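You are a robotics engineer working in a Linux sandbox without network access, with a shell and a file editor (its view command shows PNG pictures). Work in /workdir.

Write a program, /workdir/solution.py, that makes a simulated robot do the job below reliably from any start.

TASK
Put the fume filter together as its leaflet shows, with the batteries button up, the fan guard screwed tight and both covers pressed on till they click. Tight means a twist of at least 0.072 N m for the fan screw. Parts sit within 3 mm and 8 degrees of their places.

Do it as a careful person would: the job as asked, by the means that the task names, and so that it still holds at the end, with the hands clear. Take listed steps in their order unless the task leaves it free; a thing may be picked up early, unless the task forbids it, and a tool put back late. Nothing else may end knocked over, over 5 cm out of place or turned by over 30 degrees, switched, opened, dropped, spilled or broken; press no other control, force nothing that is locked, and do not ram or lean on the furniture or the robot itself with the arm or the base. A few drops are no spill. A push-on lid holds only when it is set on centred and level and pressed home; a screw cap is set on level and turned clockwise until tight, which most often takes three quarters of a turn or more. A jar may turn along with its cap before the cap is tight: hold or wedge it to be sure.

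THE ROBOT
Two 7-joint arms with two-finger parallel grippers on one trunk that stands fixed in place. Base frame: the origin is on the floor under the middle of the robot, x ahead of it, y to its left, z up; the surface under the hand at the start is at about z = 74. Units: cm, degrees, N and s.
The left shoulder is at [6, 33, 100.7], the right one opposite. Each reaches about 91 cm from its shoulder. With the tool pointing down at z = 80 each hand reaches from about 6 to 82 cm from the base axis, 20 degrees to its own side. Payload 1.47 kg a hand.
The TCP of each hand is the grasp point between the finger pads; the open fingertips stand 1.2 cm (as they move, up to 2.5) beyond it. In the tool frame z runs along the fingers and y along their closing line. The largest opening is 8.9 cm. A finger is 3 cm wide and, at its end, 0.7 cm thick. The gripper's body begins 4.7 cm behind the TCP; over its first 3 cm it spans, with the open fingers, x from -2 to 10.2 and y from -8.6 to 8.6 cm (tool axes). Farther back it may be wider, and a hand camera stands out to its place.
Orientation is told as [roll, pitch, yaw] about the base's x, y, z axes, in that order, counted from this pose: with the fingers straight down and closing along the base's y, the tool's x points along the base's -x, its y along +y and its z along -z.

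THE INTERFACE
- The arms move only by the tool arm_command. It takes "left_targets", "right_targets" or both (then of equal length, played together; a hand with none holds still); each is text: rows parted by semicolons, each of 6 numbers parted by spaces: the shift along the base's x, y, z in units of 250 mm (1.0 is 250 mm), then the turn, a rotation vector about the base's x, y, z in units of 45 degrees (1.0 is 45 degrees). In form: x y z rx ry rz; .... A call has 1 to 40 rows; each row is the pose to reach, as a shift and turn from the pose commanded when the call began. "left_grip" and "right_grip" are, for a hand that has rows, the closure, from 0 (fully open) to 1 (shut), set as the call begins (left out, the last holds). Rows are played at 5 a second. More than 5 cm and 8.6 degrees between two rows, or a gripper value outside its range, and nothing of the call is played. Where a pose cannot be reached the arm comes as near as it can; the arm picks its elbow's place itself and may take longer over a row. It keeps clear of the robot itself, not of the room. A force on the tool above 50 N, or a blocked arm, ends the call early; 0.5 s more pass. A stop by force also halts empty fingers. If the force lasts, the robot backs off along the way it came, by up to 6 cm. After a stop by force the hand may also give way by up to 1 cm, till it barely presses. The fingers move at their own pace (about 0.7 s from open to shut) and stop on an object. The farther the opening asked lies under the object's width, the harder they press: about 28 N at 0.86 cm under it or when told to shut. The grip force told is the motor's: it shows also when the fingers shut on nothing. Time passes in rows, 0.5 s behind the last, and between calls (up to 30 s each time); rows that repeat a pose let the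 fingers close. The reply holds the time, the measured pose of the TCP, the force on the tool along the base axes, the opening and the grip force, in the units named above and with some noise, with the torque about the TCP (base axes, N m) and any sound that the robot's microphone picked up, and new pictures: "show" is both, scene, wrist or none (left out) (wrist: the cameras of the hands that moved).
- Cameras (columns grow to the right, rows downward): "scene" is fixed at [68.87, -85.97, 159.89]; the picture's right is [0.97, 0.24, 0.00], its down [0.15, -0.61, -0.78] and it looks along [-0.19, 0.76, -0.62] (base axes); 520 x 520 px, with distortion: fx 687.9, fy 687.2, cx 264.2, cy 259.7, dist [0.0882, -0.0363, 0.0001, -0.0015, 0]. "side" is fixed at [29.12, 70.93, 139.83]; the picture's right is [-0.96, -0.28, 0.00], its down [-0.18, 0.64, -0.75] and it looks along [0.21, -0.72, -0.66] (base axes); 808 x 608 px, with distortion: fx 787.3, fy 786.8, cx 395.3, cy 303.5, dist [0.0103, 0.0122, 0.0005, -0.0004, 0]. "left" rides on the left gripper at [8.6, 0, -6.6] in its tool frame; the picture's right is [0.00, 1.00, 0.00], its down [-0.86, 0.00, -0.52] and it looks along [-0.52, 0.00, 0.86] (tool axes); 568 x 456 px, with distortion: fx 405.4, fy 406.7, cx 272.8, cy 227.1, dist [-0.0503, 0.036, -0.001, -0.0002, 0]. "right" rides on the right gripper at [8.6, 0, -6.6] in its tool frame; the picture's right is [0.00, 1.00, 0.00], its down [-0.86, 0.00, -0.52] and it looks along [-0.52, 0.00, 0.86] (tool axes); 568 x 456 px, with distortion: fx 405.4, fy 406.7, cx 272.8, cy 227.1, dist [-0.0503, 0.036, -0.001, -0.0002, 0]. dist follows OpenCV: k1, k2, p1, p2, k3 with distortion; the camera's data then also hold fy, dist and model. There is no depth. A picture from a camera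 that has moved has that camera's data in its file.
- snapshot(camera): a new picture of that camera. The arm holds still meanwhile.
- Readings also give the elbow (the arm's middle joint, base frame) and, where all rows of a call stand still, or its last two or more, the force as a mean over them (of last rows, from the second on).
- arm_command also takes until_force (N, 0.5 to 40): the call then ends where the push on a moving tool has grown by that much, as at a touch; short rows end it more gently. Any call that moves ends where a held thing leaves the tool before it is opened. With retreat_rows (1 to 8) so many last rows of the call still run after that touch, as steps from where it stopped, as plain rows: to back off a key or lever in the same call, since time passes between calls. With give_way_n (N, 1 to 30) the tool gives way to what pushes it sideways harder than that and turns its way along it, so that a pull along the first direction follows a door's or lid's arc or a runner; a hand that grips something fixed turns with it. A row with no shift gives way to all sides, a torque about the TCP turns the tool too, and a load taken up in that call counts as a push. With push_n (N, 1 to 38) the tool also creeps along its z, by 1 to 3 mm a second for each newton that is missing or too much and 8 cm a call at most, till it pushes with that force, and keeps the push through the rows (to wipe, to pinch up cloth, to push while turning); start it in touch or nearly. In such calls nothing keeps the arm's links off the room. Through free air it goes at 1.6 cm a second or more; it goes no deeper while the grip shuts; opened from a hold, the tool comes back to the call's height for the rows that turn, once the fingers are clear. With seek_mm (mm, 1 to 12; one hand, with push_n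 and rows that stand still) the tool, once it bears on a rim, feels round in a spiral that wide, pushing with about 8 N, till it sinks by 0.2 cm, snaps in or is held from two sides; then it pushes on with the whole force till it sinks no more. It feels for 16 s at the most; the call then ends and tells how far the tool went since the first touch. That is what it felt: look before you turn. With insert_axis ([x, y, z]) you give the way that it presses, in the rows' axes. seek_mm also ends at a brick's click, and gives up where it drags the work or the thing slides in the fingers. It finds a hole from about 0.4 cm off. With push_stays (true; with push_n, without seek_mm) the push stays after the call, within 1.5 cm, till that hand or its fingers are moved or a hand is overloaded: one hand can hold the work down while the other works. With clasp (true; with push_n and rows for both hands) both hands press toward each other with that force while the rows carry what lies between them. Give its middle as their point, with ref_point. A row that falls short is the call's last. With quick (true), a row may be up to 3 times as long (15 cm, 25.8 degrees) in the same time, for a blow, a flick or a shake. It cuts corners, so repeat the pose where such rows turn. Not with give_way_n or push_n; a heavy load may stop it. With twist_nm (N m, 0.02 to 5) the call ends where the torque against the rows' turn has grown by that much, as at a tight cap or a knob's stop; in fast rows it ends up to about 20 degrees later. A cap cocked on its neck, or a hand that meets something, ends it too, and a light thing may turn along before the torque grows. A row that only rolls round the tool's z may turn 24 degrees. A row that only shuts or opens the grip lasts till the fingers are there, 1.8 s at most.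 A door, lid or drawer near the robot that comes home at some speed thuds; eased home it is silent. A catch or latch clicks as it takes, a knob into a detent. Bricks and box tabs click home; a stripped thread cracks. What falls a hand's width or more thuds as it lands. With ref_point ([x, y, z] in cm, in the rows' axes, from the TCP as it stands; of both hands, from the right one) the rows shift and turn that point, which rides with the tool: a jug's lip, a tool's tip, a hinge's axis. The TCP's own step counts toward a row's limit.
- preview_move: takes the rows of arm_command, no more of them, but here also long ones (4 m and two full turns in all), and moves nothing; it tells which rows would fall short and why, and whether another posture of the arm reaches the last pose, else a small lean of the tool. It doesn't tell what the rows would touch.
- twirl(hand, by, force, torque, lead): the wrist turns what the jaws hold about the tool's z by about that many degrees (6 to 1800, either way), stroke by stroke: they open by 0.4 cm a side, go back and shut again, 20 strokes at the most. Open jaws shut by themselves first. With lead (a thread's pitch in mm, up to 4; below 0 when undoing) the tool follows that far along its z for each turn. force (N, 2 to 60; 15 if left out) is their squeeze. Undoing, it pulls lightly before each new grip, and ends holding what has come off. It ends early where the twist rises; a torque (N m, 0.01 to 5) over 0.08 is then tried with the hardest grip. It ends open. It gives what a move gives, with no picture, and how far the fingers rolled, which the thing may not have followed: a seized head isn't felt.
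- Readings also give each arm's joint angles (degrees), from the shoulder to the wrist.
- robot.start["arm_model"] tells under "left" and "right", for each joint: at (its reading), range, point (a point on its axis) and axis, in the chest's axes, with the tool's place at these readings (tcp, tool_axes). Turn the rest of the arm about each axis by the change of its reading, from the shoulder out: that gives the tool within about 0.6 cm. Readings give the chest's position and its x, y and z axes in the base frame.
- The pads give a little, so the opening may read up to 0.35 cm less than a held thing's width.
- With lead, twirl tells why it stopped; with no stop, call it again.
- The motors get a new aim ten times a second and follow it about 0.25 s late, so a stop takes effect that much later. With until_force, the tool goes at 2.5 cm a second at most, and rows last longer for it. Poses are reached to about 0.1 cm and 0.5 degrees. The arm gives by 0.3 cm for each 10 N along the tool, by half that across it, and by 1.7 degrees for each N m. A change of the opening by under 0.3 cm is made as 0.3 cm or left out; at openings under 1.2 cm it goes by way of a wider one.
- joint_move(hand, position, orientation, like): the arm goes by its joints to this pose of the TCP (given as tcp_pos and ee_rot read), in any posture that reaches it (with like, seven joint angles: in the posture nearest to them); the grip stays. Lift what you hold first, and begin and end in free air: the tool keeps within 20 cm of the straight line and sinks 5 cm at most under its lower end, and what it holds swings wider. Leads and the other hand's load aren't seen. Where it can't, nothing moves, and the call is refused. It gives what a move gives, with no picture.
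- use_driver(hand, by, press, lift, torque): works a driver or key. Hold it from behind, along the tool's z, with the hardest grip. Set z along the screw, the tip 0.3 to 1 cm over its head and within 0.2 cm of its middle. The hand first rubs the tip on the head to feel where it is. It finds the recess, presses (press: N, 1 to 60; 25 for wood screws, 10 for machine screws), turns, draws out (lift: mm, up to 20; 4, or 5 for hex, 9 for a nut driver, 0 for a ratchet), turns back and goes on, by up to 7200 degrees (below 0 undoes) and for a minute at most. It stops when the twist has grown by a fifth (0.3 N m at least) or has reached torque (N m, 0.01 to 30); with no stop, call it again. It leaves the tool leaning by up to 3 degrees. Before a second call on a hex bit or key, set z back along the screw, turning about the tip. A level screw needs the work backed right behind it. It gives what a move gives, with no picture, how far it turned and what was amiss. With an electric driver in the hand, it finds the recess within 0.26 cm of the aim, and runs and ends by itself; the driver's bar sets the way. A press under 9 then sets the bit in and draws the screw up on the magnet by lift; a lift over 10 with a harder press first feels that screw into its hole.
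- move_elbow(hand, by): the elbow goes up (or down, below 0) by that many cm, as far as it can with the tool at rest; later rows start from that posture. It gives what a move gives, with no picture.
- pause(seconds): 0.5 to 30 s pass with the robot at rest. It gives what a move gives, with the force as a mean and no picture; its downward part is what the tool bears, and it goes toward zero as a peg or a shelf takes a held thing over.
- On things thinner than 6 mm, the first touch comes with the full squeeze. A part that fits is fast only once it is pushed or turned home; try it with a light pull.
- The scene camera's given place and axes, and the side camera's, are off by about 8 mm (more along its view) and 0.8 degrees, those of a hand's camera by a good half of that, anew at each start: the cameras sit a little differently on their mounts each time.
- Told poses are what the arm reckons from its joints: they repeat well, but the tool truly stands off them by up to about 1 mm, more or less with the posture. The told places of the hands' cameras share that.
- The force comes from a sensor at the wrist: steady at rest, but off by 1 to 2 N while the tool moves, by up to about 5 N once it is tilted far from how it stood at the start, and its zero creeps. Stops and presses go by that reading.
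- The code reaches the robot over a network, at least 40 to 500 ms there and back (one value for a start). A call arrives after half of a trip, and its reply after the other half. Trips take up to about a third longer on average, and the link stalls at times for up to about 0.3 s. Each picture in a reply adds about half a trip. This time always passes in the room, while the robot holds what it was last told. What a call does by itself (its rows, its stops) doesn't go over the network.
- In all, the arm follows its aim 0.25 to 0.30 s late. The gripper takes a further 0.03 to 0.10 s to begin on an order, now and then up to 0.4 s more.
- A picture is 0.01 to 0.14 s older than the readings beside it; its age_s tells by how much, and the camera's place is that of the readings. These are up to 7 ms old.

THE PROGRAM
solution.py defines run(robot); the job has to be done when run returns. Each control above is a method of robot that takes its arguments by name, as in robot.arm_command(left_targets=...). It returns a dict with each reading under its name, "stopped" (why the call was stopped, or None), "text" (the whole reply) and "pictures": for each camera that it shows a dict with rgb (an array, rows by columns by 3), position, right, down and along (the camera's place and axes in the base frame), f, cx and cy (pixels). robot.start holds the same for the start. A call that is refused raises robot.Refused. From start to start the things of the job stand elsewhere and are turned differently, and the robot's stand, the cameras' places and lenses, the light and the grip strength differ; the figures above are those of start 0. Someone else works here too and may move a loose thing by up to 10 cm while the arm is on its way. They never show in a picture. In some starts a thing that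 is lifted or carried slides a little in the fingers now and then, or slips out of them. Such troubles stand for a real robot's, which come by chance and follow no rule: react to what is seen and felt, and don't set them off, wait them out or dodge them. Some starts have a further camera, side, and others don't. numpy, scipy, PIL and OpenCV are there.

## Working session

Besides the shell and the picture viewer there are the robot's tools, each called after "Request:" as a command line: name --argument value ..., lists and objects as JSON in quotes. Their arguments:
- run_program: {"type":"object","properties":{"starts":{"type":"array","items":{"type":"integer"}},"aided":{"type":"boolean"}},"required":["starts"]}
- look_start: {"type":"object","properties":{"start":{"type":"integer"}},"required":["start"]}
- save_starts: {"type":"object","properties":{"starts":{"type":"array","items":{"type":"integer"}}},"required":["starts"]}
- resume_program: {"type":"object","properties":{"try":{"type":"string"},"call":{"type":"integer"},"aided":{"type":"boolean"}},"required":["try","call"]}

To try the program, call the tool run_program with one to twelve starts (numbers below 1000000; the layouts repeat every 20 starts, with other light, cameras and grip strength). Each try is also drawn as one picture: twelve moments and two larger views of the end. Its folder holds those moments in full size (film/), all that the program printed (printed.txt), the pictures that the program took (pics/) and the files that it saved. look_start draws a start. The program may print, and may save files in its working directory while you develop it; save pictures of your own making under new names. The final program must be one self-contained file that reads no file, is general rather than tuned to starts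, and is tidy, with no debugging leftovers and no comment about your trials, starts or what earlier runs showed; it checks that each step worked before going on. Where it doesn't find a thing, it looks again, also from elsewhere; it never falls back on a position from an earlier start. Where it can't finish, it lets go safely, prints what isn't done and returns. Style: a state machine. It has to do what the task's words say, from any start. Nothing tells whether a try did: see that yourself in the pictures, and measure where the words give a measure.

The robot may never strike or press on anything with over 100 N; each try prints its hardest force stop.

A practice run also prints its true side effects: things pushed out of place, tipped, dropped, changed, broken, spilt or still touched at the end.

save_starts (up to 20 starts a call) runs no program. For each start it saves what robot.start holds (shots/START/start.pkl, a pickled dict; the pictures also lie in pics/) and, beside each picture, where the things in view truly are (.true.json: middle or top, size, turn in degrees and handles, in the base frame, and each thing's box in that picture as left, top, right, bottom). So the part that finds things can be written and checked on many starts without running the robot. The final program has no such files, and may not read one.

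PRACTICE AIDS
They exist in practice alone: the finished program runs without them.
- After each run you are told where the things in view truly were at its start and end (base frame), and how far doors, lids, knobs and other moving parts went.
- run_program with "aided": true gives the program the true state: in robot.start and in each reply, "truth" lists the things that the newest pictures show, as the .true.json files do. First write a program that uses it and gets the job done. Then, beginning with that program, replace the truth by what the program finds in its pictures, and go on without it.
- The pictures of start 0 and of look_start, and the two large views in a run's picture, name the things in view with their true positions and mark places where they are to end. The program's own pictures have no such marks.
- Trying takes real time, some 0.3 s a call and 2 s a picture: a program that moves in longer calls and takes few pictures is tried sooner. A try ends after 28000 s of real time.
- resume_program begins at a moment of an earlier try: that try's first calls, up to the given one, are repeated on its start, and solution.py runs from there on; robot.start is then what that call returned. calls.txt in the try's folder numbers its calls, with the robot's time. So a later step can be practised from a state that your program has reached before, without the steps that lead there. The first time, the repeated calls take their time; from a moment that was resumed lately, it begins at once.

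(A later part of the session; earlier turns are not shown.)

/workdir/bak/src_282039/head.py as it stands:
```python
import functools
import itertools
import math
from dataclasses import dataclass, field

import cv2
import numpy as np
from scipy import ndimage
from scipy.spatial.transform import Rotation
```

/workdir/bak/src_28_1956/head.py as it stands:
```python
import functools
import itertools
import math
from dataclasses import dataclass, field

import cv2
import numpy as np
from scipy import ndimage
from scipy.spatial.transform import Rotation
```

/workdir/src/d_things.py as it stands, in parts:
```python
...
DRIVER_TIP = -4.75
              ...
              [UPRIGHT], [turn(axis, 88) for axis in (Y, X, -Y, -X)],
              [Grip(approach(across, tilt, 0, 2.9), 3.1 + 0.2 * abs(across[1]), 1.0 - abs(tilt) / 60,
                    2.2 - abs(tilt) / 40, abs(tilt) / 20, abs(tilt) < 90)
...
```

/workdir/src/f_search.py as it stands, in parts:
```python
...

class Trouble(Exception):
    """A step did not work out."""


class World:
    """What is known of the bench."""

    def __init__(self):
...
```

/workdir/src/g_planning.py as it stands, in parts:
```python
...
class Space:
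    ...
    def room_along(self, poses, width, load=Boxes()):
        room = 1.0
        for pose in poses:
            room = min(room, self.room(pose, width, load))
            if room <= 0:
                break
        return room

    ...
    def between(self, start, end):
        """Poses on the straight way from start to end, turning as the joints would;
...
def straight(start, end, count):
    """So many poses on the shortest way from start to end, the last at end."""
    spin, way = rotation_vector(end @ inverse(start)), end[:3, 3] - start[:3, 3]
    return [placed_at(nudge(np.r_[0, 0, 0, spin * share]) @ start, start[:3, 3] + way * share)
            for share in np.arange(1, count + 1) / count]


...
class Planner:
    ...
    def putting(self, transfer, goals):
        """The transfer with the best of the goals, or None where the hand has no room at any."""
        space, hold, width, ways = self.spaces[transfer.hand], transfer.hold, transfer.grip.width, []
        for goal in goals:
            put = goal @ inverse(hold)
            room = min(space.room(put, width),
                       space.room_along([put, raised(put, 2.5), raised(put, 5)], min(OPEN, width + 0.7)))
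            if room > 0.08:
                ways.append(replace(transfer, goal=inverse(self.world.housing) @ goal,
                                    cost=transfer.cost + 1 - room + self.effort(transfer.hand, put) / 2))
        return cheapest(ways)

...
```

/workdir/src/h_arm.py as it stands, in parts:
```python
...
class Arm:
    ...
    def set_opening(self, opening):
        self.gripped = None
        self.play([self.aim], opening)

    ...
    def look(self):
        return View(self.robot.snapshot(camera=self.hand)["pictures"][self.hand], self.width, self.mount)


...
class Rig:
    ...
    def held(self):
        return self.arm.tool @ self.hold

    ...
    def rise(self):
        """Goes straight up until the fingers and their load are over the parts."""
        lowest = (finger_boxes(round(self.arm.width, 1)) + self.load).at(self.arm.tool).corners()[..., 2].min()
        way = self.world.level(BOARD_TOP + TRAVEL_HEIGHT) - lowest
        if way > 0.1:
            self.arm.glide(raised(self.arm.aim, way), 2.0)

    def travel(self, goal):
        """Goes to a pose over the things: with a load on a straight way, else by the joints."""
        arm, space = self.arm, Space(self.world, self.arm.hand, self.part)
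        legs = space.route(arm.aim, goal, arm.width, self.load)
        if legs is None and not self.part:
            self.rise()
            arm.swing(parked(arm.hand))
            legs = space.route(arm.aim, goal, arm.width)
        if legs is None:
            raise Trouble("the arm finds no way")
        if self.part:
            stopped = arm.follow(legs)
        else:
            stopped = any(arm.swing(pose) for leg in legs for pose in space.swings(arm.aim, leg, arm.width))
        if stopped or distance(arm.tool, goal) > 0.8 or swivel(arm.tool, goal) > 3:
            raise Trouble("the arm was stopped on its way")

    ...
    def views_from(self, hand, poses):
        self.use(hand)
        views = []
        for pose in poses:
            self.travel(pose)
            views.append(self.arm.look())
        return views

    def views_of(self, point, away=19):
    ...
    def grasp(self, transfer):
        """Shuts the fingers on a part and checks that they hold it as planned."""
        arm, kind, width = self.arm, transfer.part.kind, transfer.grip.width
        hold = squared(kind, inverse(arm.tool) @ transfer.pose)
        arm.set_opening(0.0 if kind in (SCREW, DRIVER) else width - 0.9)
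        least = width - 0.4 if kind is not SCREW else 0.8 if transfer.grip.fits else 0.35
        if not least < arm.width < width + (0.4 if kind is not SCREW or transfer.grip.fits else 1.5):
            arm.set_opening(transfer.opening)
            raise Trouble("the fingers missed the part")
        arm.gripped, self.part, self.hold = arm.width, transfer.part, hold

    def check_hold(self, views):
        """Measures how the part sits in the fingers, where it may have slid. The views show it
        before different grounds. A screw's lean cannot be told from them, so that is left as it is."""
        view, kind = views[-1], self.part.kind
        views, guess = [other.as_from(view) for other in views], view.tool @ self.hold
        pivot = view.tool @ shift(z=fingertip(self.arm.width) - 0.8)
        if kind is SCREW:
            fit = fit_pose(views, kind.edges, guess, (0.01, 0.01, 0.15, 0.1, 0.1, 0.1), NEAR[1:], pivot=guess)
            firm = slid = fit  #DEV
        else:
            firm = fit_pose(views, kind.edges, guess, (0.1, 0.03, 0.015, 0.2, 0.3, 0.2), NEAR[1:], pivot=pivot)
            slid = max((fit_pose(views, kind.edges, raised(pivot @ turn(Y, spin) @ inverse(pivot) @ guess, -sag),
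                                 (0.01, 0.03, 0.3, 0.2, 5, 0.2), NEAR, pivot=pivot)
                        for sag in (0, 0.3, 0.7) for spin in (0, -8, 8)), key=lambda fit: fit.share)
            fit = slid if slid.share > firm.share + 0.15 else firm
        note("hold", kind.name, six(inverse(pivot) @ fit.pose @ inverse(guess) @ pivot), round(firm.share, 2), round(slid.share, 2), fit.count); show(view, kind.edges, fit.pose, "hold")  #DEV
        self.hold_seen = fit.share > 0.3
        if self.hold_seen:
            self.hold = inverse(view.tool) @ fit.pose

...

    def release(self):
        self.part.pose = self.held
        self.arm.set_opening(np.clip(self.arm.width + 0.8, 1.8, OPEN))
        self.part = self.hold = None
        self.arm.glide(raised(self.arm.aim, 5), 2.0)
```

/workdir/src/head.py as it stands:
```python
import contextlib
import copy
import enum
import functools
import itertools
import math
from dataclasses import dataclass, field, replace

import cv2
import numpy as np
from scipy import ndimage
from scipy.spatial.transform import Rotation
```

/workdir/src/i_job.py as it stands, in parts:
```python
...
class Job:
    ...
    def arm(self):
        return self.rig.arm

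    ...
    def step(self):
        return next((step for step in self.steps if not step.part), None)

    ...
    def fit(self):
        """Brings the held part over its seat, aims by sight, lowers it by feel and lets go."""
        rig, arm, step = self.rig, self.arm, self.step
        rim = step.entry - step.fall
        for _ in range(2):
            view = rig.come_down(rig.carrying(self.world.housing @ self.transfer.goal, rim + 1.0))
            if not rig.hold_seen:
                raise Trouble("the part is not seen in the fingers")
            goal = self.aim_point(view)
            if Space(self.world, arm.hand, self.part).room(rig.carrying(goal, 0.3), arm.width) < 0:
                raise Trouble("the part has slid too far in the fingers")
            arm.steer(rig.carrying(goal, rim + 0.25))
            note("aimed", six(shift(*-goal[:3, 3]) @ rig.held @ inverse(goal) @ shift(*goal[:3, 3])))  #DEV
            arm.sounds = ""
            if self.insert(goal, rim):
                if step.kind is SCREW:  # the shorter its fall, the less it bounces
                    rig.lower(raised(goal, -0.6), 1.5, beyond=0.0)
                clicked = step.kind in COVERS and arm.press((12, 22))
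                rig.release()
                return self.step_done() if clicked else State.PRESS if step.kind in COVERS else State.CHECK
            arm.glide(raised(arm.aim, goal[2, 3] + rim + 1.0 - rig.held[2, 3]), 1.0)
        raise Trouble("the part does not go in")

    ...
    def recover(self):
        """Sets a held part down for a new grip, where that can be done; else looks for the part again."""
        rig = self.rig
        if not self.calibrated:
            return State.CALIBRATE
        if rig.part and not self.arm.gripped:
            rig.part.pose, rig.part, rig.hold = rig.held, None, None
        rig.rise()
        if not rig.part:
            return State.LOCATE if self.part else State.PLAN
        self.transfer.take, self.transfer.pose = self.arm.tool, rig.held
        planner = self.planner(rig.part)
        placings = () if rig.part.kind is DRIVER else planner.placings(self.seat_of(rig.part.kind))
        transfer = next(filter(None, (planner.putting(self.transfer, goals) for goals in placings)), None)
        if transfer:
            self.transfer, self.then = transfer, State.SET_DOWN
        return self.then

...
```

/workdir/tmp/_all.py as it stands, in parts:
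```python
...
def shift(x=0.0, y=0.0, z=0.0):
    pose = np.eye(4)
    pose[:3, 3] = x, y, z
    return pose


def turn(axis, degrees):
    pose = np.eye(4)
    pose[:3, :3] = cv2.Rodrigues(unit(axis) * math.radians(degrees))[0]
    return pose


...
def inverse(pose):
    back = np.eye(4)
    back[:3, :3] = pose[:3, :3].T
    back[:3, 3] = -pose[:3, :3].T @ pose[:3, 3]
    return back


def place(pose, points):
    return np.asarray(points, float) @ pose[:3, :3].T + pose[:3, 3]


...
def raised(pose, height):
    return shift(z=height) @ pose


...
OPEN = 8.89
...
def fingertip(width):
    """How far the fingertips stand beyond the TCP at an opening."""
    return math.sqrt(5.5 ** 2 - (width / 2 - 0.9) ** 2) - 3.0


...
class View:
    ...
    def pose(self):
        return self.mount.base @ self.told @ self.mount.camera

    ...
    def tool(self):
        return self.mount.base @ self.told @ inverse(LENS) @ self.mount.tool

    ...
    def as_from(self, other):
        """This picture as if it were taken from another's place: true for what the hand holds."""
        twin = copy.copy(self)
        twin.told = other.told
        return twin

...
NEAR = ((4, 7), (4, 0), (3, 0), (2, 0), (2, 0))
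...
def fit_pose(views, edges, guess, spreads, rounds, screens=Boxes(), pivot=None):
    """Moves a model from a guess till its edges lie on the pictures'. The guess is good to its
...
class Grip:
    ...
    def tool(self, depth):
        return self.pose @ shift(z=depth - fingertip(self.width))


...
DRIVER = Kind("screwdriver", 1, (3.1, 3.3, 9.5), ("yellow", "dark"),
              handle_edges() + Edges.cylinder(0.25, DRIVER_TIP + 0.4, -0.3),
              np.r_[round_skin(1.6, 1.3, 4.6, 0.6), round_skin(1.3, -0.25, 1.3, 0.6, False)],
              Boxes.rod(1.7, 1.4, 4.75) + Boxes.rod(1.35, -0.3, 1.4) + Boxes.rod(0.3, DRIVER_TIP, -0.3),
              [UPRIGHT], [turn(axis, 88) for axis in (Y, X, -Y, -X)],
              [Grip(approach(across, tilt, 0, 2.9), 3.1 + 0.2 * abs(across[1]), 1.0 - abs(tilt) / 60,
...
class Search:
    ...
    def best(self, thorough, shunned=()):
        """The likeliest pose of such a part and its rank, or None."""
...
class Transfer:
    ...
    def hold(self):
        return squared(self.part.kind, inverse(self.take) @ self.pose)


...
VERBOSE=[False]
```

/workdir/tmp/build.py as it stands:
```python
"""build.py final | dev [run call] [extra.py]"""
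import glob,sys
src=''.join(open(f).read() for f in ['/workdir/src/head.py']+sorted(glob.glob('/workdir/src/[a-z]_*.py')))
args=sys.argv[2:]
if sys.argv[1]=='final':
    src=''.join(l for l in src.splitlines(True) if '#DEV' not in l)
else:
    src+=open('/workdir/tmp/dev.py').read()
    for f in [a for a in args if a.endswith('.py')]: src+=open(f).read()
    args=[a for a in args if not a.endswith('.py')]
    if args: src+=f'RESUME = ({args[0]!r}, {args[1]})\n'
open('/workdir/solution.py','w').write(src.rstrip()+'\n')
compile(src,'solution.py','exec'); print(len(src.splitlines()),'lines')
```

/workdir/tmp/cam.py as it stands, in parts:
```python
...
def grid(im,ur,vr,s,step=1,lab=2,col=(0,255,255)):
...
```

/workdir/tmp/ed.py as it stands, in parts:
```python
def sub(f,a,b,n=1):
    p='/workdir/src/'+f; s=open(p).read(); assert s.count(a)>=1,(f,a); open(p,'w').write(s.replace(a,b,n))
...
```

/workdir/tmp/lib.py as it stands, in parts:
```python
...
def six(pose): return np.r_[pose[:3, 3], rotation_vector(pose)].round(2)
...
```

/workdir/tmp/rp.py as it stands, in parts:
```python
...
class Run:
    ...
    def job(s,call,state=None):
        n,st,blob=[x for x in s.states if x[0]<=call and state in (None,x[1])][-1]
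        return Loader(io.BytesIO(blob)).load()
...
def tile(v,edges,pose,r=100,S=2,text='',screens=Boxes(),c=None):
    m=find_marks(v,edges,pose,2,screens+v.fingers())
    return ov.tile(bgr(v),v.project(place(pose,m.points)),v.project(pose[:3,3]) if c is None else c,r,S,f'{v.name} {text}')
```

View /workdir/tmp/m.png

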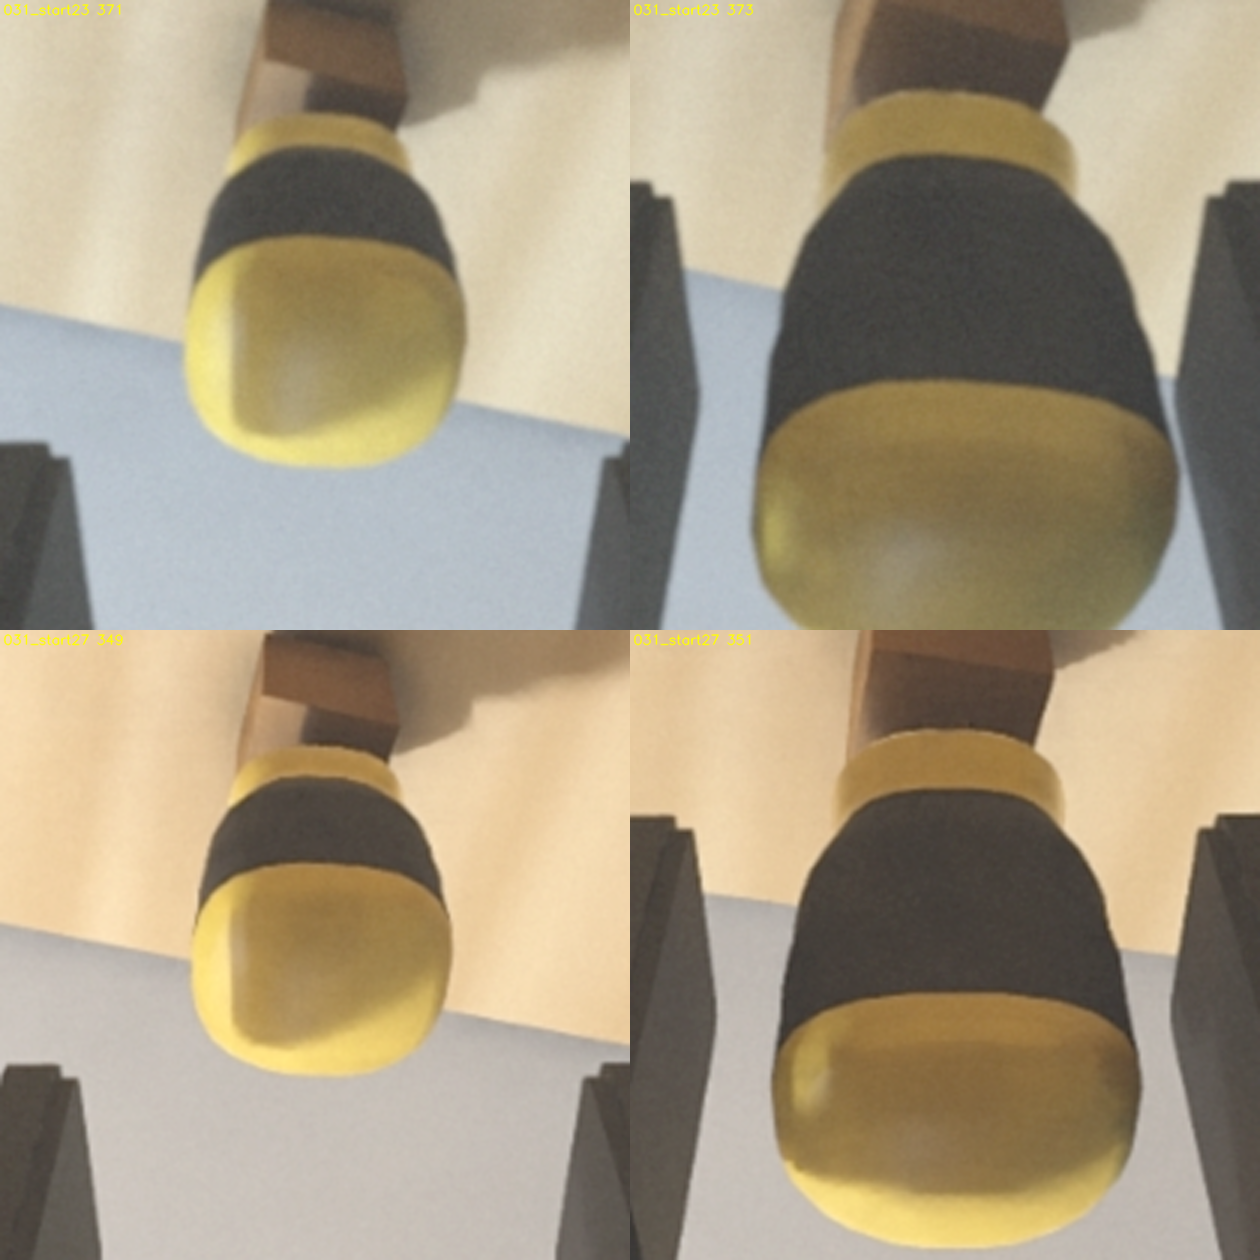

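```bash
cd /workdir && sed -n 1,357p src/c_vision.py
```

```text
# --------------------------------------------------------------------------- pictures and edges

@dataclass
class Mount:
    """How a hand's camera, fingers and base stand off their told poses, and the camera's cast."""
    camera: np.ndarray = field(default_factory=lambda: np.eye(4))
    tool: np.ndarray = field(default_factory=lambda: np.eye(4))
    base: np.ndarray = field(default_factory=lambda: np.eye(4))
    white: np.ndarray = field(default_factory=lambda: np.zeros(2))


def ramp(values, none, full):
    return np.clip((values - none) / (full - none), 0, 1)


class View:
    """One picture of a hand camera, with where it was taken."""

    def __init__(self, picture, width, mount):
        self.width, self.mount, self.shades = width, mount, None
        self.rgb = picture["rgb"].astype(np.float32)
        self.soft = cv2.GaussianBlur(self.rgb, (0, 0), 1.0)
        self.told = frame(picture["along"], picture["down"], picture["position"])
        self.focal = np.array([picture["f"], picture.get("fy", picture["f"])])
        self.centre = np.array([picture["cx"], picture["cy"]])
        self.dist = np.array(picture.get("dist", np.zeros(5)), float)
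        self.size = np.array(self.rgb.shape[1::-1])

    @property
    def pose(self):
        return self.mount.base @ self.told @ self.mount.camera

    @property
    def tool(self):
        return self.mount.base @ self.told @ inverse(LENS) @ self.mount.tool

    @property
    def eye(self):
        return self.pose[:3, 3]

    def project(self, points, camera=None):
        local = place(inverse(self.pose if camera is None else camera), points)
        flat = np.clip(local[..., :2] / np.maximum(local[..., 2:], 0.5), -1.5, 1.5)
        x, y = flat[..., 0], flat[..., 1]
        k1, k2, p1, p2, k3 = self.dist
        r2 = x * x + y * y
        radial = 1 + r2 * (k1 + r2 * (k2 + r2 * k3))
        bent = np.stack([x * radial + 2 * p1 * x * y + p2 * (r2 + 2 * x * x),
                         y * radial + 2 * p2 * x * y + p1 * (r2 + 2 * y * y)], -1)
        return bent * self.focal + self.centre

    def rays(self, pixels):
        matrix = np.array([[self.focal[0], 0, self.centre[0]],
                           [0, self.focal[1], self.centre[1]], [0, 0, 1]])
        flat = cv2.undistortPoints(np.reshape(pixels, (-1, 1, 2)).astype(float), matrix, self.dist)
        return unit(np.c_[flat[:, 0], np.ones(len(flat))]) @ self.pose[:3, :3].T

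    def on_level(self, pixels, height):
        """Where the pixels' rays meet a level plane."""
        rays = self.rays(pixels)
        return self.eye + rays * (height - self.eye[2]) / np.minimum(rays[:, 2:], -0.05)

    def sample(self, pixels, image=None):
        pixels = pixels.astype(np.float32)
        return cv2.remap(self.rgb if image is None else image, pixels[..., 0], pixels[..., 1],
                         cv2.INTER_LINEAR, borderMode=cv2.BORDER_REPLICATE)

    def inside(self, pixels, border=4):
        return ((pixels > border) & (pixels < self.size - 1 - border)).all(-1)

    def fingers(self, margin=0.2):
        width = round(self.width + 0.2, 2)  # their inner faces are known better than the rest
        inner, tip = width / 2, fingertip(width)
        links = Boxes.spanning(*((-1.6, 1.6, side * inner, side * (inner + 2), tip - 6, tip - 3.5)
                                 for side in (-1, 1)))
        return (finger_boxes(width) + links).grown(margin).at(self.tool)

    def as_from(self, other):
        """This picture as if it were taken from another's place: true for what the hand holds."""
        twin = copy.copy(self)
        twin.told = other.told
        return twin

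    def outline(self, boxes):
        """A mask of the pixels that the boxes cover."""
        mask = np.zeros(self.rgb.shape[:2], np.uint8)
        for corners in self.project(boxes.corners()):
            cv2.fillConvexPoly(mask, cv2.convexHull(np.round(corners).astype(np.int32)), 1)
        return mask

    def free(self):
        """A mask of the pixels that the hand's own fingers leave free."""
        return 1 - self.outline(self.fingers())

    @property
    def tint(self):
        """How much greener and how much bluer than red each pixel is."""
        logs = np.log(self.soft + 4)
        return logs[..., 1:] - logs[..., :1]

    def slopes(self):
        """For each of eight directions, how clearly the picture changes along it, from -1 to 1."""
        logs = np.log(self.soft + 20)
        across, down = (cv2.Sobel(logs, -1, dx, 1 - dx, scale=0.125) for dx in (1, 0))
        steep = np.array([np.sqrt(((x * across + y * down) ** 2).mean(2))
                          for x, y, _ in compass(16)[:8].astype(np.float32)])
        steep *= (steep / (steep.max(0) + 1e-6)) ** 6
        clear = np.array([cv2.GaussianBlur(layer / (layer + 0.02), (0, 0), 1.2) for layer in steep])
        return (clear - 0.6 * clear.mean(0)).astype(np.float16)

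    def ground(self):
        """The rays of every fourth pixel, as a picture."""
        columns, rows = np.meshgrid(*(np.arange(1.5, end, 4) for end in self.size))
        return self.rays(np.stack([columns, rows], -1)).reshape(*rows.shape, 3)

    def covered(self, boxes):
        """A coarse mask of the pixels that boxes cover, however far these reach out of the picture."""
        hidden = boxes.hide(self.eye, self.eye + 200 * self.ground.reshape(-1, 3))
        return cv2.resize(hidden.reshape(self.ground.shape[:2]).astype(np.float32), self.size) > 0.5


class Edges:
    """Points on edges: each with the edge's way, the normals of the two faces that meet
    there, and the way to its darker side (zero where either side may be darker).
    Between the facets of a round wall an edge shows only as part of the outline.
    The core is a part of the body that may hide some of its own edges."""

    def __init__(self, rows=(), core=None):
        self.rows, self.core = np.reshape(rows, (-1, 5, 3)).astype(float), core
        self.points, self.ways, self.first, self.second, self.dark = self.rows.swapaxes(0, 1)

    def __add__(self, other):
        return Edges(np.r_[self.rows, other.rows], self.core or other.core)

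    def at(self, pose):
        rows = self.rows @ pose[:3, :3].T
        rows[:, 0] += pose[:3, 3]
        return Edges(rows, self.core and self.core.at(pose))

    def facing(self, eye):
        """Which of the edges the body itself leaves in sight."""
        sight = unit(eye - self.points)
        first, second = (self.first * sight).sum(1), (self.second * sight).sum(1)
        bend = 1 - (self.first * self.second).sum(1)
        shown = np.where((bend > 1e-6) & (bend < 0.2), first * second < 0, np.maximum(first, second) > 0.08)
        shown &= np.abs((self.ways * sight).sum(1)) < 0.97
        if self.core:
            shown[shown] = ~self.core.hide(eye, self.points[shown])
        return shown

    @classmethod
    def line(cls, start, end, first, second, dark=(0, 0, 0), spacing=0.25):
        way = np.subtract(end, start)
        length = np.linalg.norm(way)
        inset = min(0.15 / length, 0.3)
        steps = np.linspace(inset, 1 - inset, max(2, round(length / spacing)))
        return cls([(start + step * way, way / length, first, second, dark) for step in steps])

    @classmethod
    def ring(cls, middle, radius, dark=0.0, normal=Z, rim=False):
        """A level circle; dark is 1 where its inside is darker, -1 where its outside is."""
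        return cls([(middle + radius * out, np.cross(Z, out), normal, out if rim else normal,
                     -dark * out) for out in compass(max(14, round(radius * 25)))])

    @classmethod
    def wall(cls, radius, low, high, dark=0.0, spacing=0.25):
        """A round wall about the z axis, dark as for a ring."""
        outs, edges = compass(36), cls()
        for one, two in zip(outs, np.roll(outs, 1, 0)):
            out = unit(one + two)
            edges += cls.line(radius * out + low * Z, radius * out + high * Z, one, two,
                              -dark * out, spacing)
        return edges

    @classmethod
    def cylinder(cls, radius, low, high, spacing=0.25):
        return (cls.wall(radius, low, high, spacing=spacing) + cls.ring(high * Z, radius, rim=True)
                + cls.ring(low * Z, radius, normal=-Z, rim=True))

    @classmethod
    def skin(cls, loops, borders):
        """A smooth body through loops of points, which run anticlockwise and from below.
        borders gives the darker side for the loops at which its colour changes."""
        along, upward = np.roll(loops, -1, 1) - loops, np.diff(loops, axis=0)
        faces, none = unit(np.cross(along[:-1] + along[1:], upward)), np.zeros_like(upward)
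        middles, along = loops + along / 2, unit(along)
        hoops = np.stack([middles[1:-1], along[1:-1], faces[1:], faces[:-1], none[1:]], 2)
        edges = (cls(np.stack([loops[:-1] + upward / 2, unit(upward), faces, np.roll(faces, 1, 1), none], 2))
                 + cls(hoops[(faces[1:] * faces[:-1]).sum(2) < 0.9995]))
        for k, dark in borders.items():
            edges += cls(np.stack([middles[k], along[k], faces[k], faces[k], dark * upward[k]], 1))
        return edges

    @classmethod
    def rectangle(cls, middle, length, width, dark=0.0, normal=Z):
        """A level rectangle, dark as for a ring."""
        edges = cls()
        for out, along, reach, half in ((X, Y, length / 2, width / 2), (Y, X, width / 2, length / 2)):
            for side in (-1, 1):
                centre = middle + side * reach * out
                edges += cls.line(centre - half * along, centre + half * along,
                                  normal, normal, -dark * side * out)
        return edges

    @classmethod
    def box(cls, size):
        half, edges = np.diag(size) / 2, cls()
        for axis in range(3):
            for one, two in itertools.product((-1, 1), repeat=2):
                a, b = one * half[axis - 1], two * half[axis - 2]
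                edges += cls.line(a + b - half[axis], a + b + half[axis], unit(a), unit(b))
        return edges


def box_skin(size, spacing=0.55):
    """Patches of a box's surface: their middles, and normals as long as their areas."""
    patches = []
    for axis, side in itertools.product(range(3), (-1, 1)):
        counts = [1 if k == axis else max(2, round(size[k] / spacing)) for k in range(3)]
        steps = [[side / 2] if k == axis else (np.arange(n) + 0.5) / n - 0.5 for k, n in enumerate(counts)]
        normal = side * np.eye(3)[axis] * np.prod(size) / size[axis] / np.prod(counts)
        patches += [(np.multiply(step, size), normal) for step in itertools.product(*steps)]
    return np.array(patches)


def round_skin(radius, low, high, spacing=0.45, ends=True):
    """Patches of a cylinder about the z axis, as box_skin gives them."""
    count, outs = max(2, round((high - low) / spacing)), compass(12)
    patches = [(radius * out + z * Z, out * math.pi * radius * (high - low) / (6 * count))
               for z in low + (np.arange(count) + 0.5) * (high - low) / count for out in outs]
    return np.array(patches + [(0.7 * radius * out + z * Z, side * Z * math.pi * radius ** 2 / 6)
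                               for z, side in ((low, -1), (high, 1)) for out in outs[::2] if ends])


@dataclass
class Marks:
    """Edge points of a model and where they were found in one view."""
    view: View
    points: np.ndarray
    pixels: np.ndarray
    normals: np.ndarray
    weights: np.ndarray

    def errors(self, pose, camera=None):
        """How far the model's points lie off the edges found, in pixels."""
        off = self.view.project(place(pose, self.points), camera) - self.pixels
        return (off * self.normals).sum(1)


def edge_strength(slope, darker):
    """The strength of colour slopes; zero where they darken toward the wrong side."""
    return np.sqrt((slope ** 2).mean(-1)) * (slope.sum(-1) * darker[:, None] <= 0)


def best_slide(view, pixels, normals, darker, slide):
    """The shift of up to slide pixels that lays the whole model best on the picture's edges."""
    steps = np.linspace(-slide, slide, 2 * math.ceil(slide / 1.5) + 1)
    shifts = np.stack(np.meshgrid(steps, steps), -1).reshape(-1, 2)
    some = slice(None, None, 1 + len(pixels) // 160)
    spots, normals = pixels[some, None] + shifts, normals[some, None]
    slope = (view.sample(spots + 1.2 * normals, view.soft)
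             - view.sample(spots - 1.2 * normals, view.soft)) / 2.4
    strength = edge_strength(slope, darker[some])
    merit = (strength / (strength + 3)).mean(0) * (1 - 0.04 * (shifts ** 2).sum(1) / slide ** 2)
    return shifts[merit.argmax()]


def find_marks(view, edges, pose, reach, screens, slide=0):
    """Looks across each visible edge of a model, up to reach pixels, for the picture's edge."""
    seen = edges.at(pose)
    pixels = view.project(seen.points)
    keep = seen.facing(view.eye) & view.inside(pixels)
    keep[keep] = ~screens.hide(view.eye, seen.points[keep])
    if not keep.any():
        return Marks(view, np.zeros((0, 3)), np.zeros((0, 2)), np.zeros((0, 2)), np.zeros(0))
    points, pixels = seen.points[keep], pixels[keep]
    ways = unit(view.project(points + 0.01 * seen.ways[keep]) - pixels)
    normals = ways[:, ::-1] * (1, -1)
    darker = np.sign(((view.project(points + 0.01 * seen.dark[keep]) - pixels) * normals).sum(1))
    if slide:
        pixels = pixels + best_slide(view, pixels, normals, darker, slide)
    steps = np.arange(-reach - 3, reach + 3.01, 0.5)
    across = pixels[:, None] + steps[None, :, None] * normals[:, None]
    profile = sum(view.sample(across + beside * ways[:, None]) for beside in (-2, -0.7, 0.7, 2)) / 4
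    strength = edge_strength(2 * ndimage.gaussian_filter1d(profile, 1.6, axis=1, order=1), darker)
    peaks = (strength >= np.roll(strength, 1, 1)) & (strength > np.roll(strength, -1, 1))
    merit = np.sqrt(strength) * np.exp(-0.8 * (steps / reach) ** 2) * peaks * (np.abs(steps) <= reach)
    best, each = np.clip(merit.argmax(1), 1, len(steps) - 2), np.arange(len(points))
    before, top, after = (strength[each, best + k] for k in (-1, 0, 1))
    offset = steps[best] + 0.25 * np.clip((after - before) / (2 * top - before - after + 1e-6), -1, 1)
    weights = np.clip((top - 0.6) / 2.5, 0, 1) * (merit[each, best] > 0)
    return Marks(view, edges.points[keep], pixels + offset[:, None] * normals, normals, weights)


def robust_solve(errors_of, weights, spreads, scale, prior=None, rounds=3):
    """Gauss-Newton for small steps that make the errors (pixels) least, with outliers
    beyond about scale left out. Each step is drawn to -prior as if known to its spread."""
    spreads = np.asarray(spreads, float)
    prior = np.zeros(len(spreads)) if prior is None else prior
    errors = errors_of(np.zeros(len(spreads)))
    slopes = np.column_stack([(errors_of(1e-3 * way) - errors) / 1e-3 for way in np.eye(len(spreads))])
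    step = np.zeros(len(spreads))
    for _ in range(rounds):
        trust = weights / (1 + ((errors + slopes @ step) / scale) ** 2) ** 2
        step = np.linalg.solve(slopes.T * trust @ slopes + np.diag(spreads ** -2.0),
                               -slopes.T * trust @ errors - prior / spreads ** 2)
    return step


FAR = ((5, 25), (4, 8), (3, 0), (3, 0), (2, 0), (2, 0))  # rounds of a fit: reach and slide
WIDE = ((10, 12), (8, 0), (6, 0), (5, 0), (4, 0), (3, 0))
NEAR = ((4, 7), (4, 0), (3, 0), (2, 0), (2, 0))


@dataclass
class Fit:
    pose: np.ndarray
    marks: list

    @property
    def count(self):
        return sum(len(marks.points) for marks in self.marks)

    def support(self, tolerance):
        """How many of the model's points have an edge within so many pixels."""
        return sum(marks.weights @ (np.abs(marks.errors(self.pose)) < tolerance) for marks in self.marks)

    @property
    def share(self):
        """The share of the model's visible edges that the pictures bear out."""
        return self.support(0.9) / max(self.count, 12)


def fit_pose(views, edges, guess, spreads, rounds, screens=Boxes(), pivot=None):
    """Moves a model from a guess till its edges lie on the pictures'. The guess is good to its
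    spreads along and about the axes of pivot: by default the base's axes at the model's middle."""
    pivot = shift(*guess[:3, 3]) if pivot is None else pivot
    local, step = inverse(pivot) @ guess, np.zeros(6)
    for reach, slide in rounds:
        marks = [find_marks(view, edges, pivot @ nudge(step) @ local, reach, screens + view.fingers(), slide)
                 for view in views]
        step = step + robust_solve(
            lambda more: np.concatenate([m.errors(pivot @ nudge(step + more) @ local) for m in marks]),
            np.concatenate([m.weights for m in marks]), spreads, 30 if slide else reach / 2.5, step)
    return Fit(pivot @ nudge(step) @ local, marks)


def refit(views, edges, guess, spreads, screens):
    """The best fit near a guess or farther along the bench, where the views bear that out better."""
    best = fit_pose(views, edges, guess, spreads, NEAR, screens)
    fits = [fit_pose(views, edges, best.pose @ shift(along), spreads, NEAR[1:], screens)
            for along in (-0.3, 0.3, -0.6, 0.6)]
    fits.append(fit_pose(views, edges, guess, np.multiply(spreads, (5, 5, 1, 1, 1, 4)), FAR, screens))
    return max([best] + fits, key=lambda fit: fit.share - 0.04 * min(2.0, distance(fit.pose, guess)))
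```

```bash
cd /workdir && cat > tmp/d3.py <<'EOF'
from rp import *
T=[]
for name,call,pairs in (('031_start23',376,((378,380),(389,391),(397,399))),('031_start27',355,((356,358),(367,369),(378,380)))):
    R=Run(name); job=R.job(call,'DRIVE'); hold=job.rig.hold
    for a,b in pairs:
        view=R.view(b,job); views=[R.view(a,job).as_from(view),view]
        pivot=view.tool@shift(z=fingertip(view.width)-0.8)
        out=[]
        for yaw in range(-30,150,15):
            guess=view.tool@hold@turn(Z,yaw)
            f=fit_pose(views,DRIVER.edges,guess,(0.1,0.03,0.015,0.2,0.3,5),NEAR[1:],pivot=pivot)
            out.append((f.share,six(inverse(view.tool@hold)@f.pose)))
        print(name,b,' '.join(f'{o[1][5]:.0f}:{o[0]:.2f}' for o in out)); best=max(out,key=lambda o:o[0]); print('   ',best[1])
EOF
cd tmp && OMP_NUM_THREADS=1 timeout 200 python3 d3.py; cat lib.py | head -40
```

```text
031_start23 380 -22:0.35 -14:0.41 -2:0.32 11:0.37 27:0.29 47:0.31 78:0.57 82:0.57 83:0.55 93:0.45 118:0.27 143:0.36
    [ 0.    0.01 -0.01 -0.38  0.24 78.5 ]
031_start23 391 -38:0.31 -14:0.27 3:0.24 15:0.26 28:0.27 48:0.29 58:0.30 82:0.35 87:0.36 104:0.32 122:0.35 139:0.31
    [ 0.02 -0.1   0.   -0.27 -0.28 87.28]
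031_start23 399 -37:0.29 -10:0.28 0:0.26 18:0.27 30:0.26 49:0.33 55:0.33 79:0.38 88:0.37 109:0.29 123:0.35 135:0.27
    [ 0.03 -0.11 -0.   -0.19 -0.06 79.21]
031_start27 358 -26:0.41 -3:0.57 -1:0.58 1:0.58 27:0.40 49:0.39 66:0.39 76:0.38 92:0.34 103:0.39 117:0.35 134:0.36
    [-0.01 -0.   -0.01  0.03  0.07  1.15]
031_start27 369 -29:0.38 -7:0.55 0:0.54 10:0.47 31:0.41 46:0.33 52:0.38 78:0.36 88:0.30 108:0.37 118:0.34 136:0.36
    [ 0.19 -0.02 -0.   -0.2  -0.24 -6.74]
031_start27 380 -32:0.35 -24:0.39 -1:0.27 20:0.27 37:0.39 43:0.39 52:0.39 72:0.26 87:0.24 105:0.31 126:0.30 141:0.36
    [ 0.08 -0.02  0.01 -0.1   0.01 43.23]
import glob,sys,pickle,json,os
_src=''.join(open(f).read() for f in ['/workdir/src/head.py']+sorted(glob.glob('/workdir/src/[a-z]_*.py')))
_src+=open('/workdir/tmp/dev.py').read()+'\ndef note(*a): VERBOSE[0] and print(*a)\ndef show(*a): pass\nVERBOSE=[False]\n'
open('/workdir/tmp/_all.py','w').write(_src)
from _all import *
from mont import mont
np.set_printoptions(precision=3,suppress=True,linewidth=200)
def tool_of(r,h):
    T=shift(*r[h+'_tcp_pos']); T[:3,:3]=Rotation.from_euler('xyz',r[h+'_ee_rot'],degrees=True).as_matrix()@DOWN[:3,:3]; return T
def bgr(v): return np.ascontiguousarray(v.rgb[...,::-1]).astype(np.uint8)
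def load_views(run,mounts=None,width=OPEN):
    mounts=mounts if mounts is not None else {h:Mount() for h in HANDS}
    out=[]
    for f in sorted(glob.glob(f'/workdir/runs/{run}/pics/*.png'),key=lambda f:(int(os.path.basename(f).split('_')[0]),f)):
        n,h=os.path.basename(f)[:-4].split('_')
        if h not in HANDS or int(n)==0: continue
        p=json.load(open(f[:-4]+'.json')); p['rgb']=cv2.imread(f)[...,::-1]
        v=View(p,width,mounts[h]); v.hand=h; v.name=f'{n}{h[0]}'; out.append(v)
    return out
SHORT={'blue cartridge cover':'blue cover','carbon cartridge':'carbon','fan guard':'guard','fan screw':'screw','filter fan':'fan','fume filter housing':'H','fume filter parts board':'B','green battery':'battery','green battery cover':'green cover','stubby screwdriver':'driver','yellow dust filter':'yellow','fume filter leaflet':'L'}
def truth(start):
    T={}
    for f in glob.glob(f'/workdir/shots/{start%20}/pics/*.true.json'):
        for t in json.load(open(f))['things']:
            if t['name'] in SHORT: T[(t['name'],tuple(t['centre']))]=dict(t,kind=SHORT[t['name']])
    return list(T.values())
def calibrated(run):
    cal=pickle.load(open('/workdir/tmp/cal2.pkl','rb'))
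    return load_views(run,{h:Mount(*cal[run,h][:2]) for h in HANDS}),{h:cal[run,h][2] for h in HANDS}
def draw(v,edges,pose,im=None,S=1,col=(0,0,255),screens=Boxes()):
    im=cv2.resize(bgr(v),None,fx=S,fy=S,interpolation=cv2.INTER_CUBIC) if im is None else im
    m=find_marks(v,edges,pose,2,screens)
    for q in (v.project(place(pose,m.points))+.5)*S-.5: cv2.circle(im,tuple((q*16).astype(int)),12,col,-1,16,4)
    return im
def crop(im,c,r):
    return cv2.getRectSubPix(im,(2*r,2*r),(float(c[0]),float(c[1])))
def gamma(im,g=.7): return (255*(im/255.)**g).astype(np.uint8)
KIND={'driver':DRIVER,'battery':BATTERY,'yellow':FILTER,'carbon':CARTRIDGE,'fan':FAN,'guard':GUARD,'blue cover':BLUE_COVER,'green cover':GREEN_COVER,'screw':SCREW}
def world_of(st,rng=np.random.default_rng(0)):
    T=truth(st); w=World(); H=[t for t in T if t['kind']=='H'][0]['centre']
```

```bash
cd /workdir && cp -r src bak/src_29_0330 && cat tmp/ed.py && cat > tmp/e1.py <<'EOF'
from ed import *
sub('f_search.py','''class Trouble(Exception):
    """A step did not work out."""
''','''class Trouble(Exception):
    """A step did not work out."""


class NoWay(Trouble):
    """The arm cannot get to a pose."""
''')
sub('h_arm.py','''            raise Trouble("the arm finds no way")''','''            raise NoWay("the arm finds no way")''')
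sub('h_arm.py','''        for pose in poses:
            self.travel(pose)
            views.append(self.arm.look())
        return views''','''        for pose in poses:
            with contextlib.suppress(NoWay):
                self.travel(pose)
                views.append(self.arm.look())
        return views''')
sub('h_arm.py','''        arm.gripped, self.part, self.hold = arm.width, transfer.part, hold
''','''        if kind is DRIVER and (arm.width > 3.27) != (abs(hold[1, 1]) > 0.7):  # its sides look much alike
            hold, transfer.goal = hold @ turn(Z, 90), transfer.goal @ turn(Z, 90)
        arm.gripped, self.part, self.hold = arm.width, transfer.part, hold
''')
between('h_arm.py','''            firm = fit_pose(views, kind.edges, guess, (0.1, 0.03''','''            fit = slid if''','''            twist, sags = (6, (0, 0.3, -0.2, -0.5)) if kind is DRIVER else (0.2, (0, 0.3, 0.7))
            firm = fit_pose(views, kind.edges, guess, (0.1, 0.03, 0.015, 0.2, 0.3, twist), NEAR[1:], pivot=pivot)
            slid = max((fit_pose(views, kind.edges, raised(pivot @ turn(Y, spin) @ inverse(pivot) @ guess, -sag),
                                 (0.01, 0.03, 0.3, 0.2, 5, twist), NEAR, pivot=pivot)
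                        for sag in sags for spin in (0, -8, 8)), key=lambda fit: fit.share)
''')
sub('h_arm.py','''    def release(self):''','''    def lose(self):
        """Takes note that the held part has fallen: it lies somewhere under the hand."""
        floor = self.world.floor(self.held[None, :3, 3], self.part)[0]
        self.part.pose = raised(self.held, floor + 1 - self.held[2, 3])
        self.part = self.hold = None

    def release(self):''')
sub('i_job.py','''            rig.part.pose, rig.part, rig.hold = rig.held, None, None
        rig.rise()
        if not rig.part:
''','''            rig.lose()
        rig.rise()
        if not rig.part:
            self.arm.set_opening(OPEN)
''')
sub('d_things.py','3.1 + 0.2 * abs(across[1])','3.3')
sub('g_planning.py','''            room = min(space.room(put, width),
                       space.room_along([put, raised(put, 2.5), raised(put, 5)], min(OPEN, width + 0.7)))''','''            above = straight(put, raised(put, 3.5 + self.kind.size[2]), 3)
            room = min(space.room(put, width), space.room_along([put] + above, min(OPEN, width + 0.7)))''')
EOF
cd tmp && python3 e1.py && sed -n '/def check_hold/,/def come_down/p' ../src/h_arm.py; cat > d3.py <<'EOF'
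from rp import *
VERBOSE[0]=True
T=[]
for name,call,pairs in (('031_start23',376,((378,380),(389,391),(393,395),(397,399))),('031_start27',355,((356,358),(367,369),(378,380)))):
    R=Run(name); job=R.job(call,'DRIVE')
    if '23' in name: job.rig.hold=job.rig.hold@turn(Z,90)
    for a,b in pairs:
        views=[R.view(a,job),R.view(b,job)]; job.arm.reading[job.arm.hand+'_grip_width']=views[1].width
        job.rig.check_hold(views); print('   tip',place(job.rig.hold,DRIVER_TIP*Z))
        T.append(tile(views[1],DRIVER.edges,views[1].tool@job.rig.hold,130,1.6))
ov.grid(T)
EOF
OMP_NUM_THREADS=1 timeout 200 python3 d3.py
```

```text
def sub(f,a,b,n=1):
    p='/workdir/src/'+f; s=open(p).read(); assert s.count(a)>=1,(f,a); open(p,'w').write(s.replace(a,b,n))
def between(f,a,z,b):
    """replace from the start of a up to (not including) z"""
    p='/workdir/src/'+f; s=open(p).read(); i=s.index(a); j=s.index(z,i+1) if z else len(s); open(p,'w').write(s[:i]+b+s[j:])
    def check_hold(self, views):
        """Measures how the part sits in the fingers, where it may have slid. The views show it
        before different grounds. A screw's lean cannot be told from them, so that is left as it is."""
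        view, kind = views[-1], self.part.kind
        views, guess = [other.as_from(view) for other in views], view.tool @ self.hold
        pivot = view.tool @ shift(z=fingertip(self.arm.width) - 0.8)
        if kind is SCREW:
            fit = fit_pose(views, kind.edges, guess, (0.01, 0.01, 0.15, 0.1, 0.1, 0.1), NEAR[1:], pivot=guess)
            firm = slid = fit  #DEV
        else:
            twist, sags = (6, (0, 0.3, -0.2, -0.5)) if kind is DRIVER else (0.2, (0, 0.3, 0.7))
            firm = fit_pose(views, kind.edges, guess, (0.1, 0.03, 0.015, 0.2, 0.3, twist), NEAR[1:], pivot=pivot)
            slid = max((fit_pose(views, kind.edges, raised(pivot @ turn(Y, spin) @ inverse(pivot) @ guess, -sag),
                                 (0.01, 0.03, 0.3, 0.2, 5, twist), NEAR, pivot=pivot)
                        for sag in sags for spin in (0, -8, 8)), key=lambda fit: fit.share)
            fit = slid if slid.share > firm.share + 0.15 else firm
        note("hold", kind.name, six(inverse(pivot) @ fit.pose @ inverse(guess) @ pivot), round(firm.share, 2), round(slid.share, 2), fit.count); show(view, kind.edges, fit.pose, "hold")  #DEV
        self.hold_seen = fit.share > 0.3
        if self.hold_seen:
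            self.hold = inverse(view.tool) @ fit.pose

    def come_down(self, tool):
hold screwdriver [ 0.02 -0.    0.01 -0.22 -0.56  7.35] 0.56 0.58 238
   tip [-0.055  0.017  7.953]
hold screwdriver [-0.    0.01 -0.15 -0.23 -3.95 -1.74] 0.37 0.54 242
   tip [-0.495  0.06   7.782]
hold screwdriver [-0.   -0.    0.   -0.07 -0.01  0.11] 0.51 0.52 242
   tip [-0.499  0.066  7.785]
hold screwdriver [-0.   -0.01  0.   -0.01 -0.01  0.03] 0.5 0.5 240
   tip [-0.503  0.061  7.789]
hold screwdriver [ 0.   -0.01  0.   -0.04 -0.06  1.38] 0.57 0.58 232
   tip [ 0.015 -0.005  7.904]
hold screwdriver [-0.21  0.01  0.    0.04 -0.07 -1.17] 0.57 0.57 226
   tip [-0.204 -0.002  7.908]
hold screwdriver [-0.04  0.    0.   -0.05 -0.24 -0.62] 0.62 0.63 220
   tip [-0.267  0.006  7.911]
```

View /workdir/tmp/m.png

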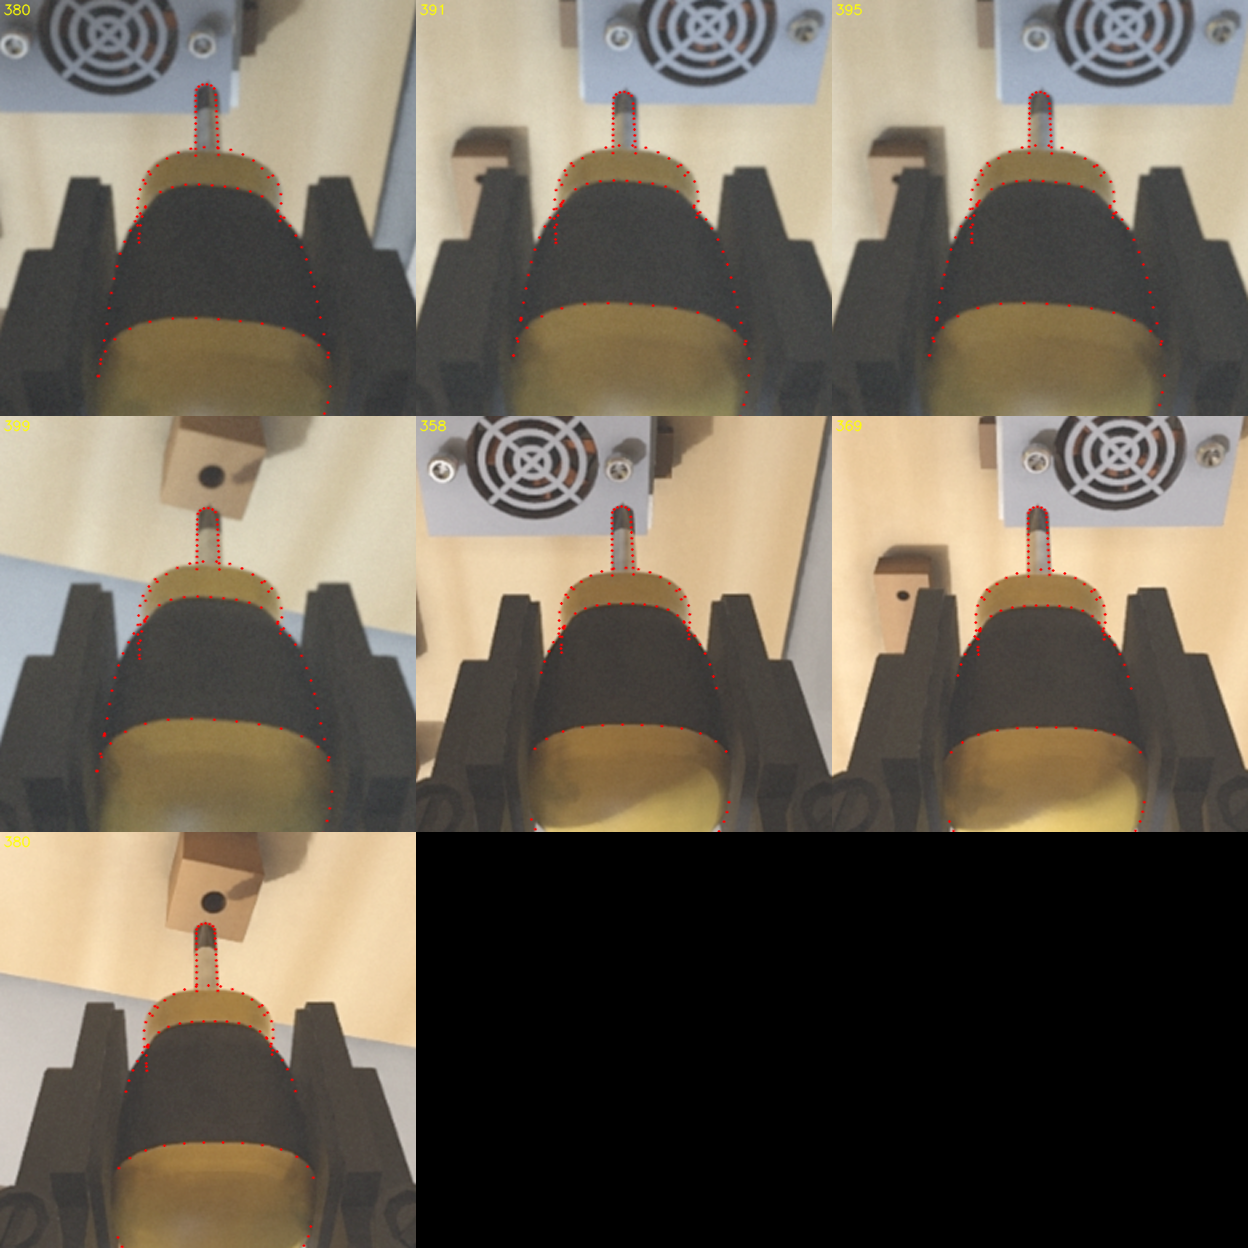

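```bash
cd /workdir/tmp && python3 - <<'EOF'
from ed import *
sub('i_job.py','''            if not rig.hold_seen:
                raise Trouble("the part is not seen in the fingers")''','''            if not rig.hold_seen and step.kind is not DRIVER:  # the driver has no other place to go
                raise Trouble("the part is not seen in the fingers")''')
EOF
sed -i '/^Job.located = None/d;/^World.guard_missed = False/d' dev.py; cd .. && python3 tmp/build.py dev
```

```text
2495 lines
```

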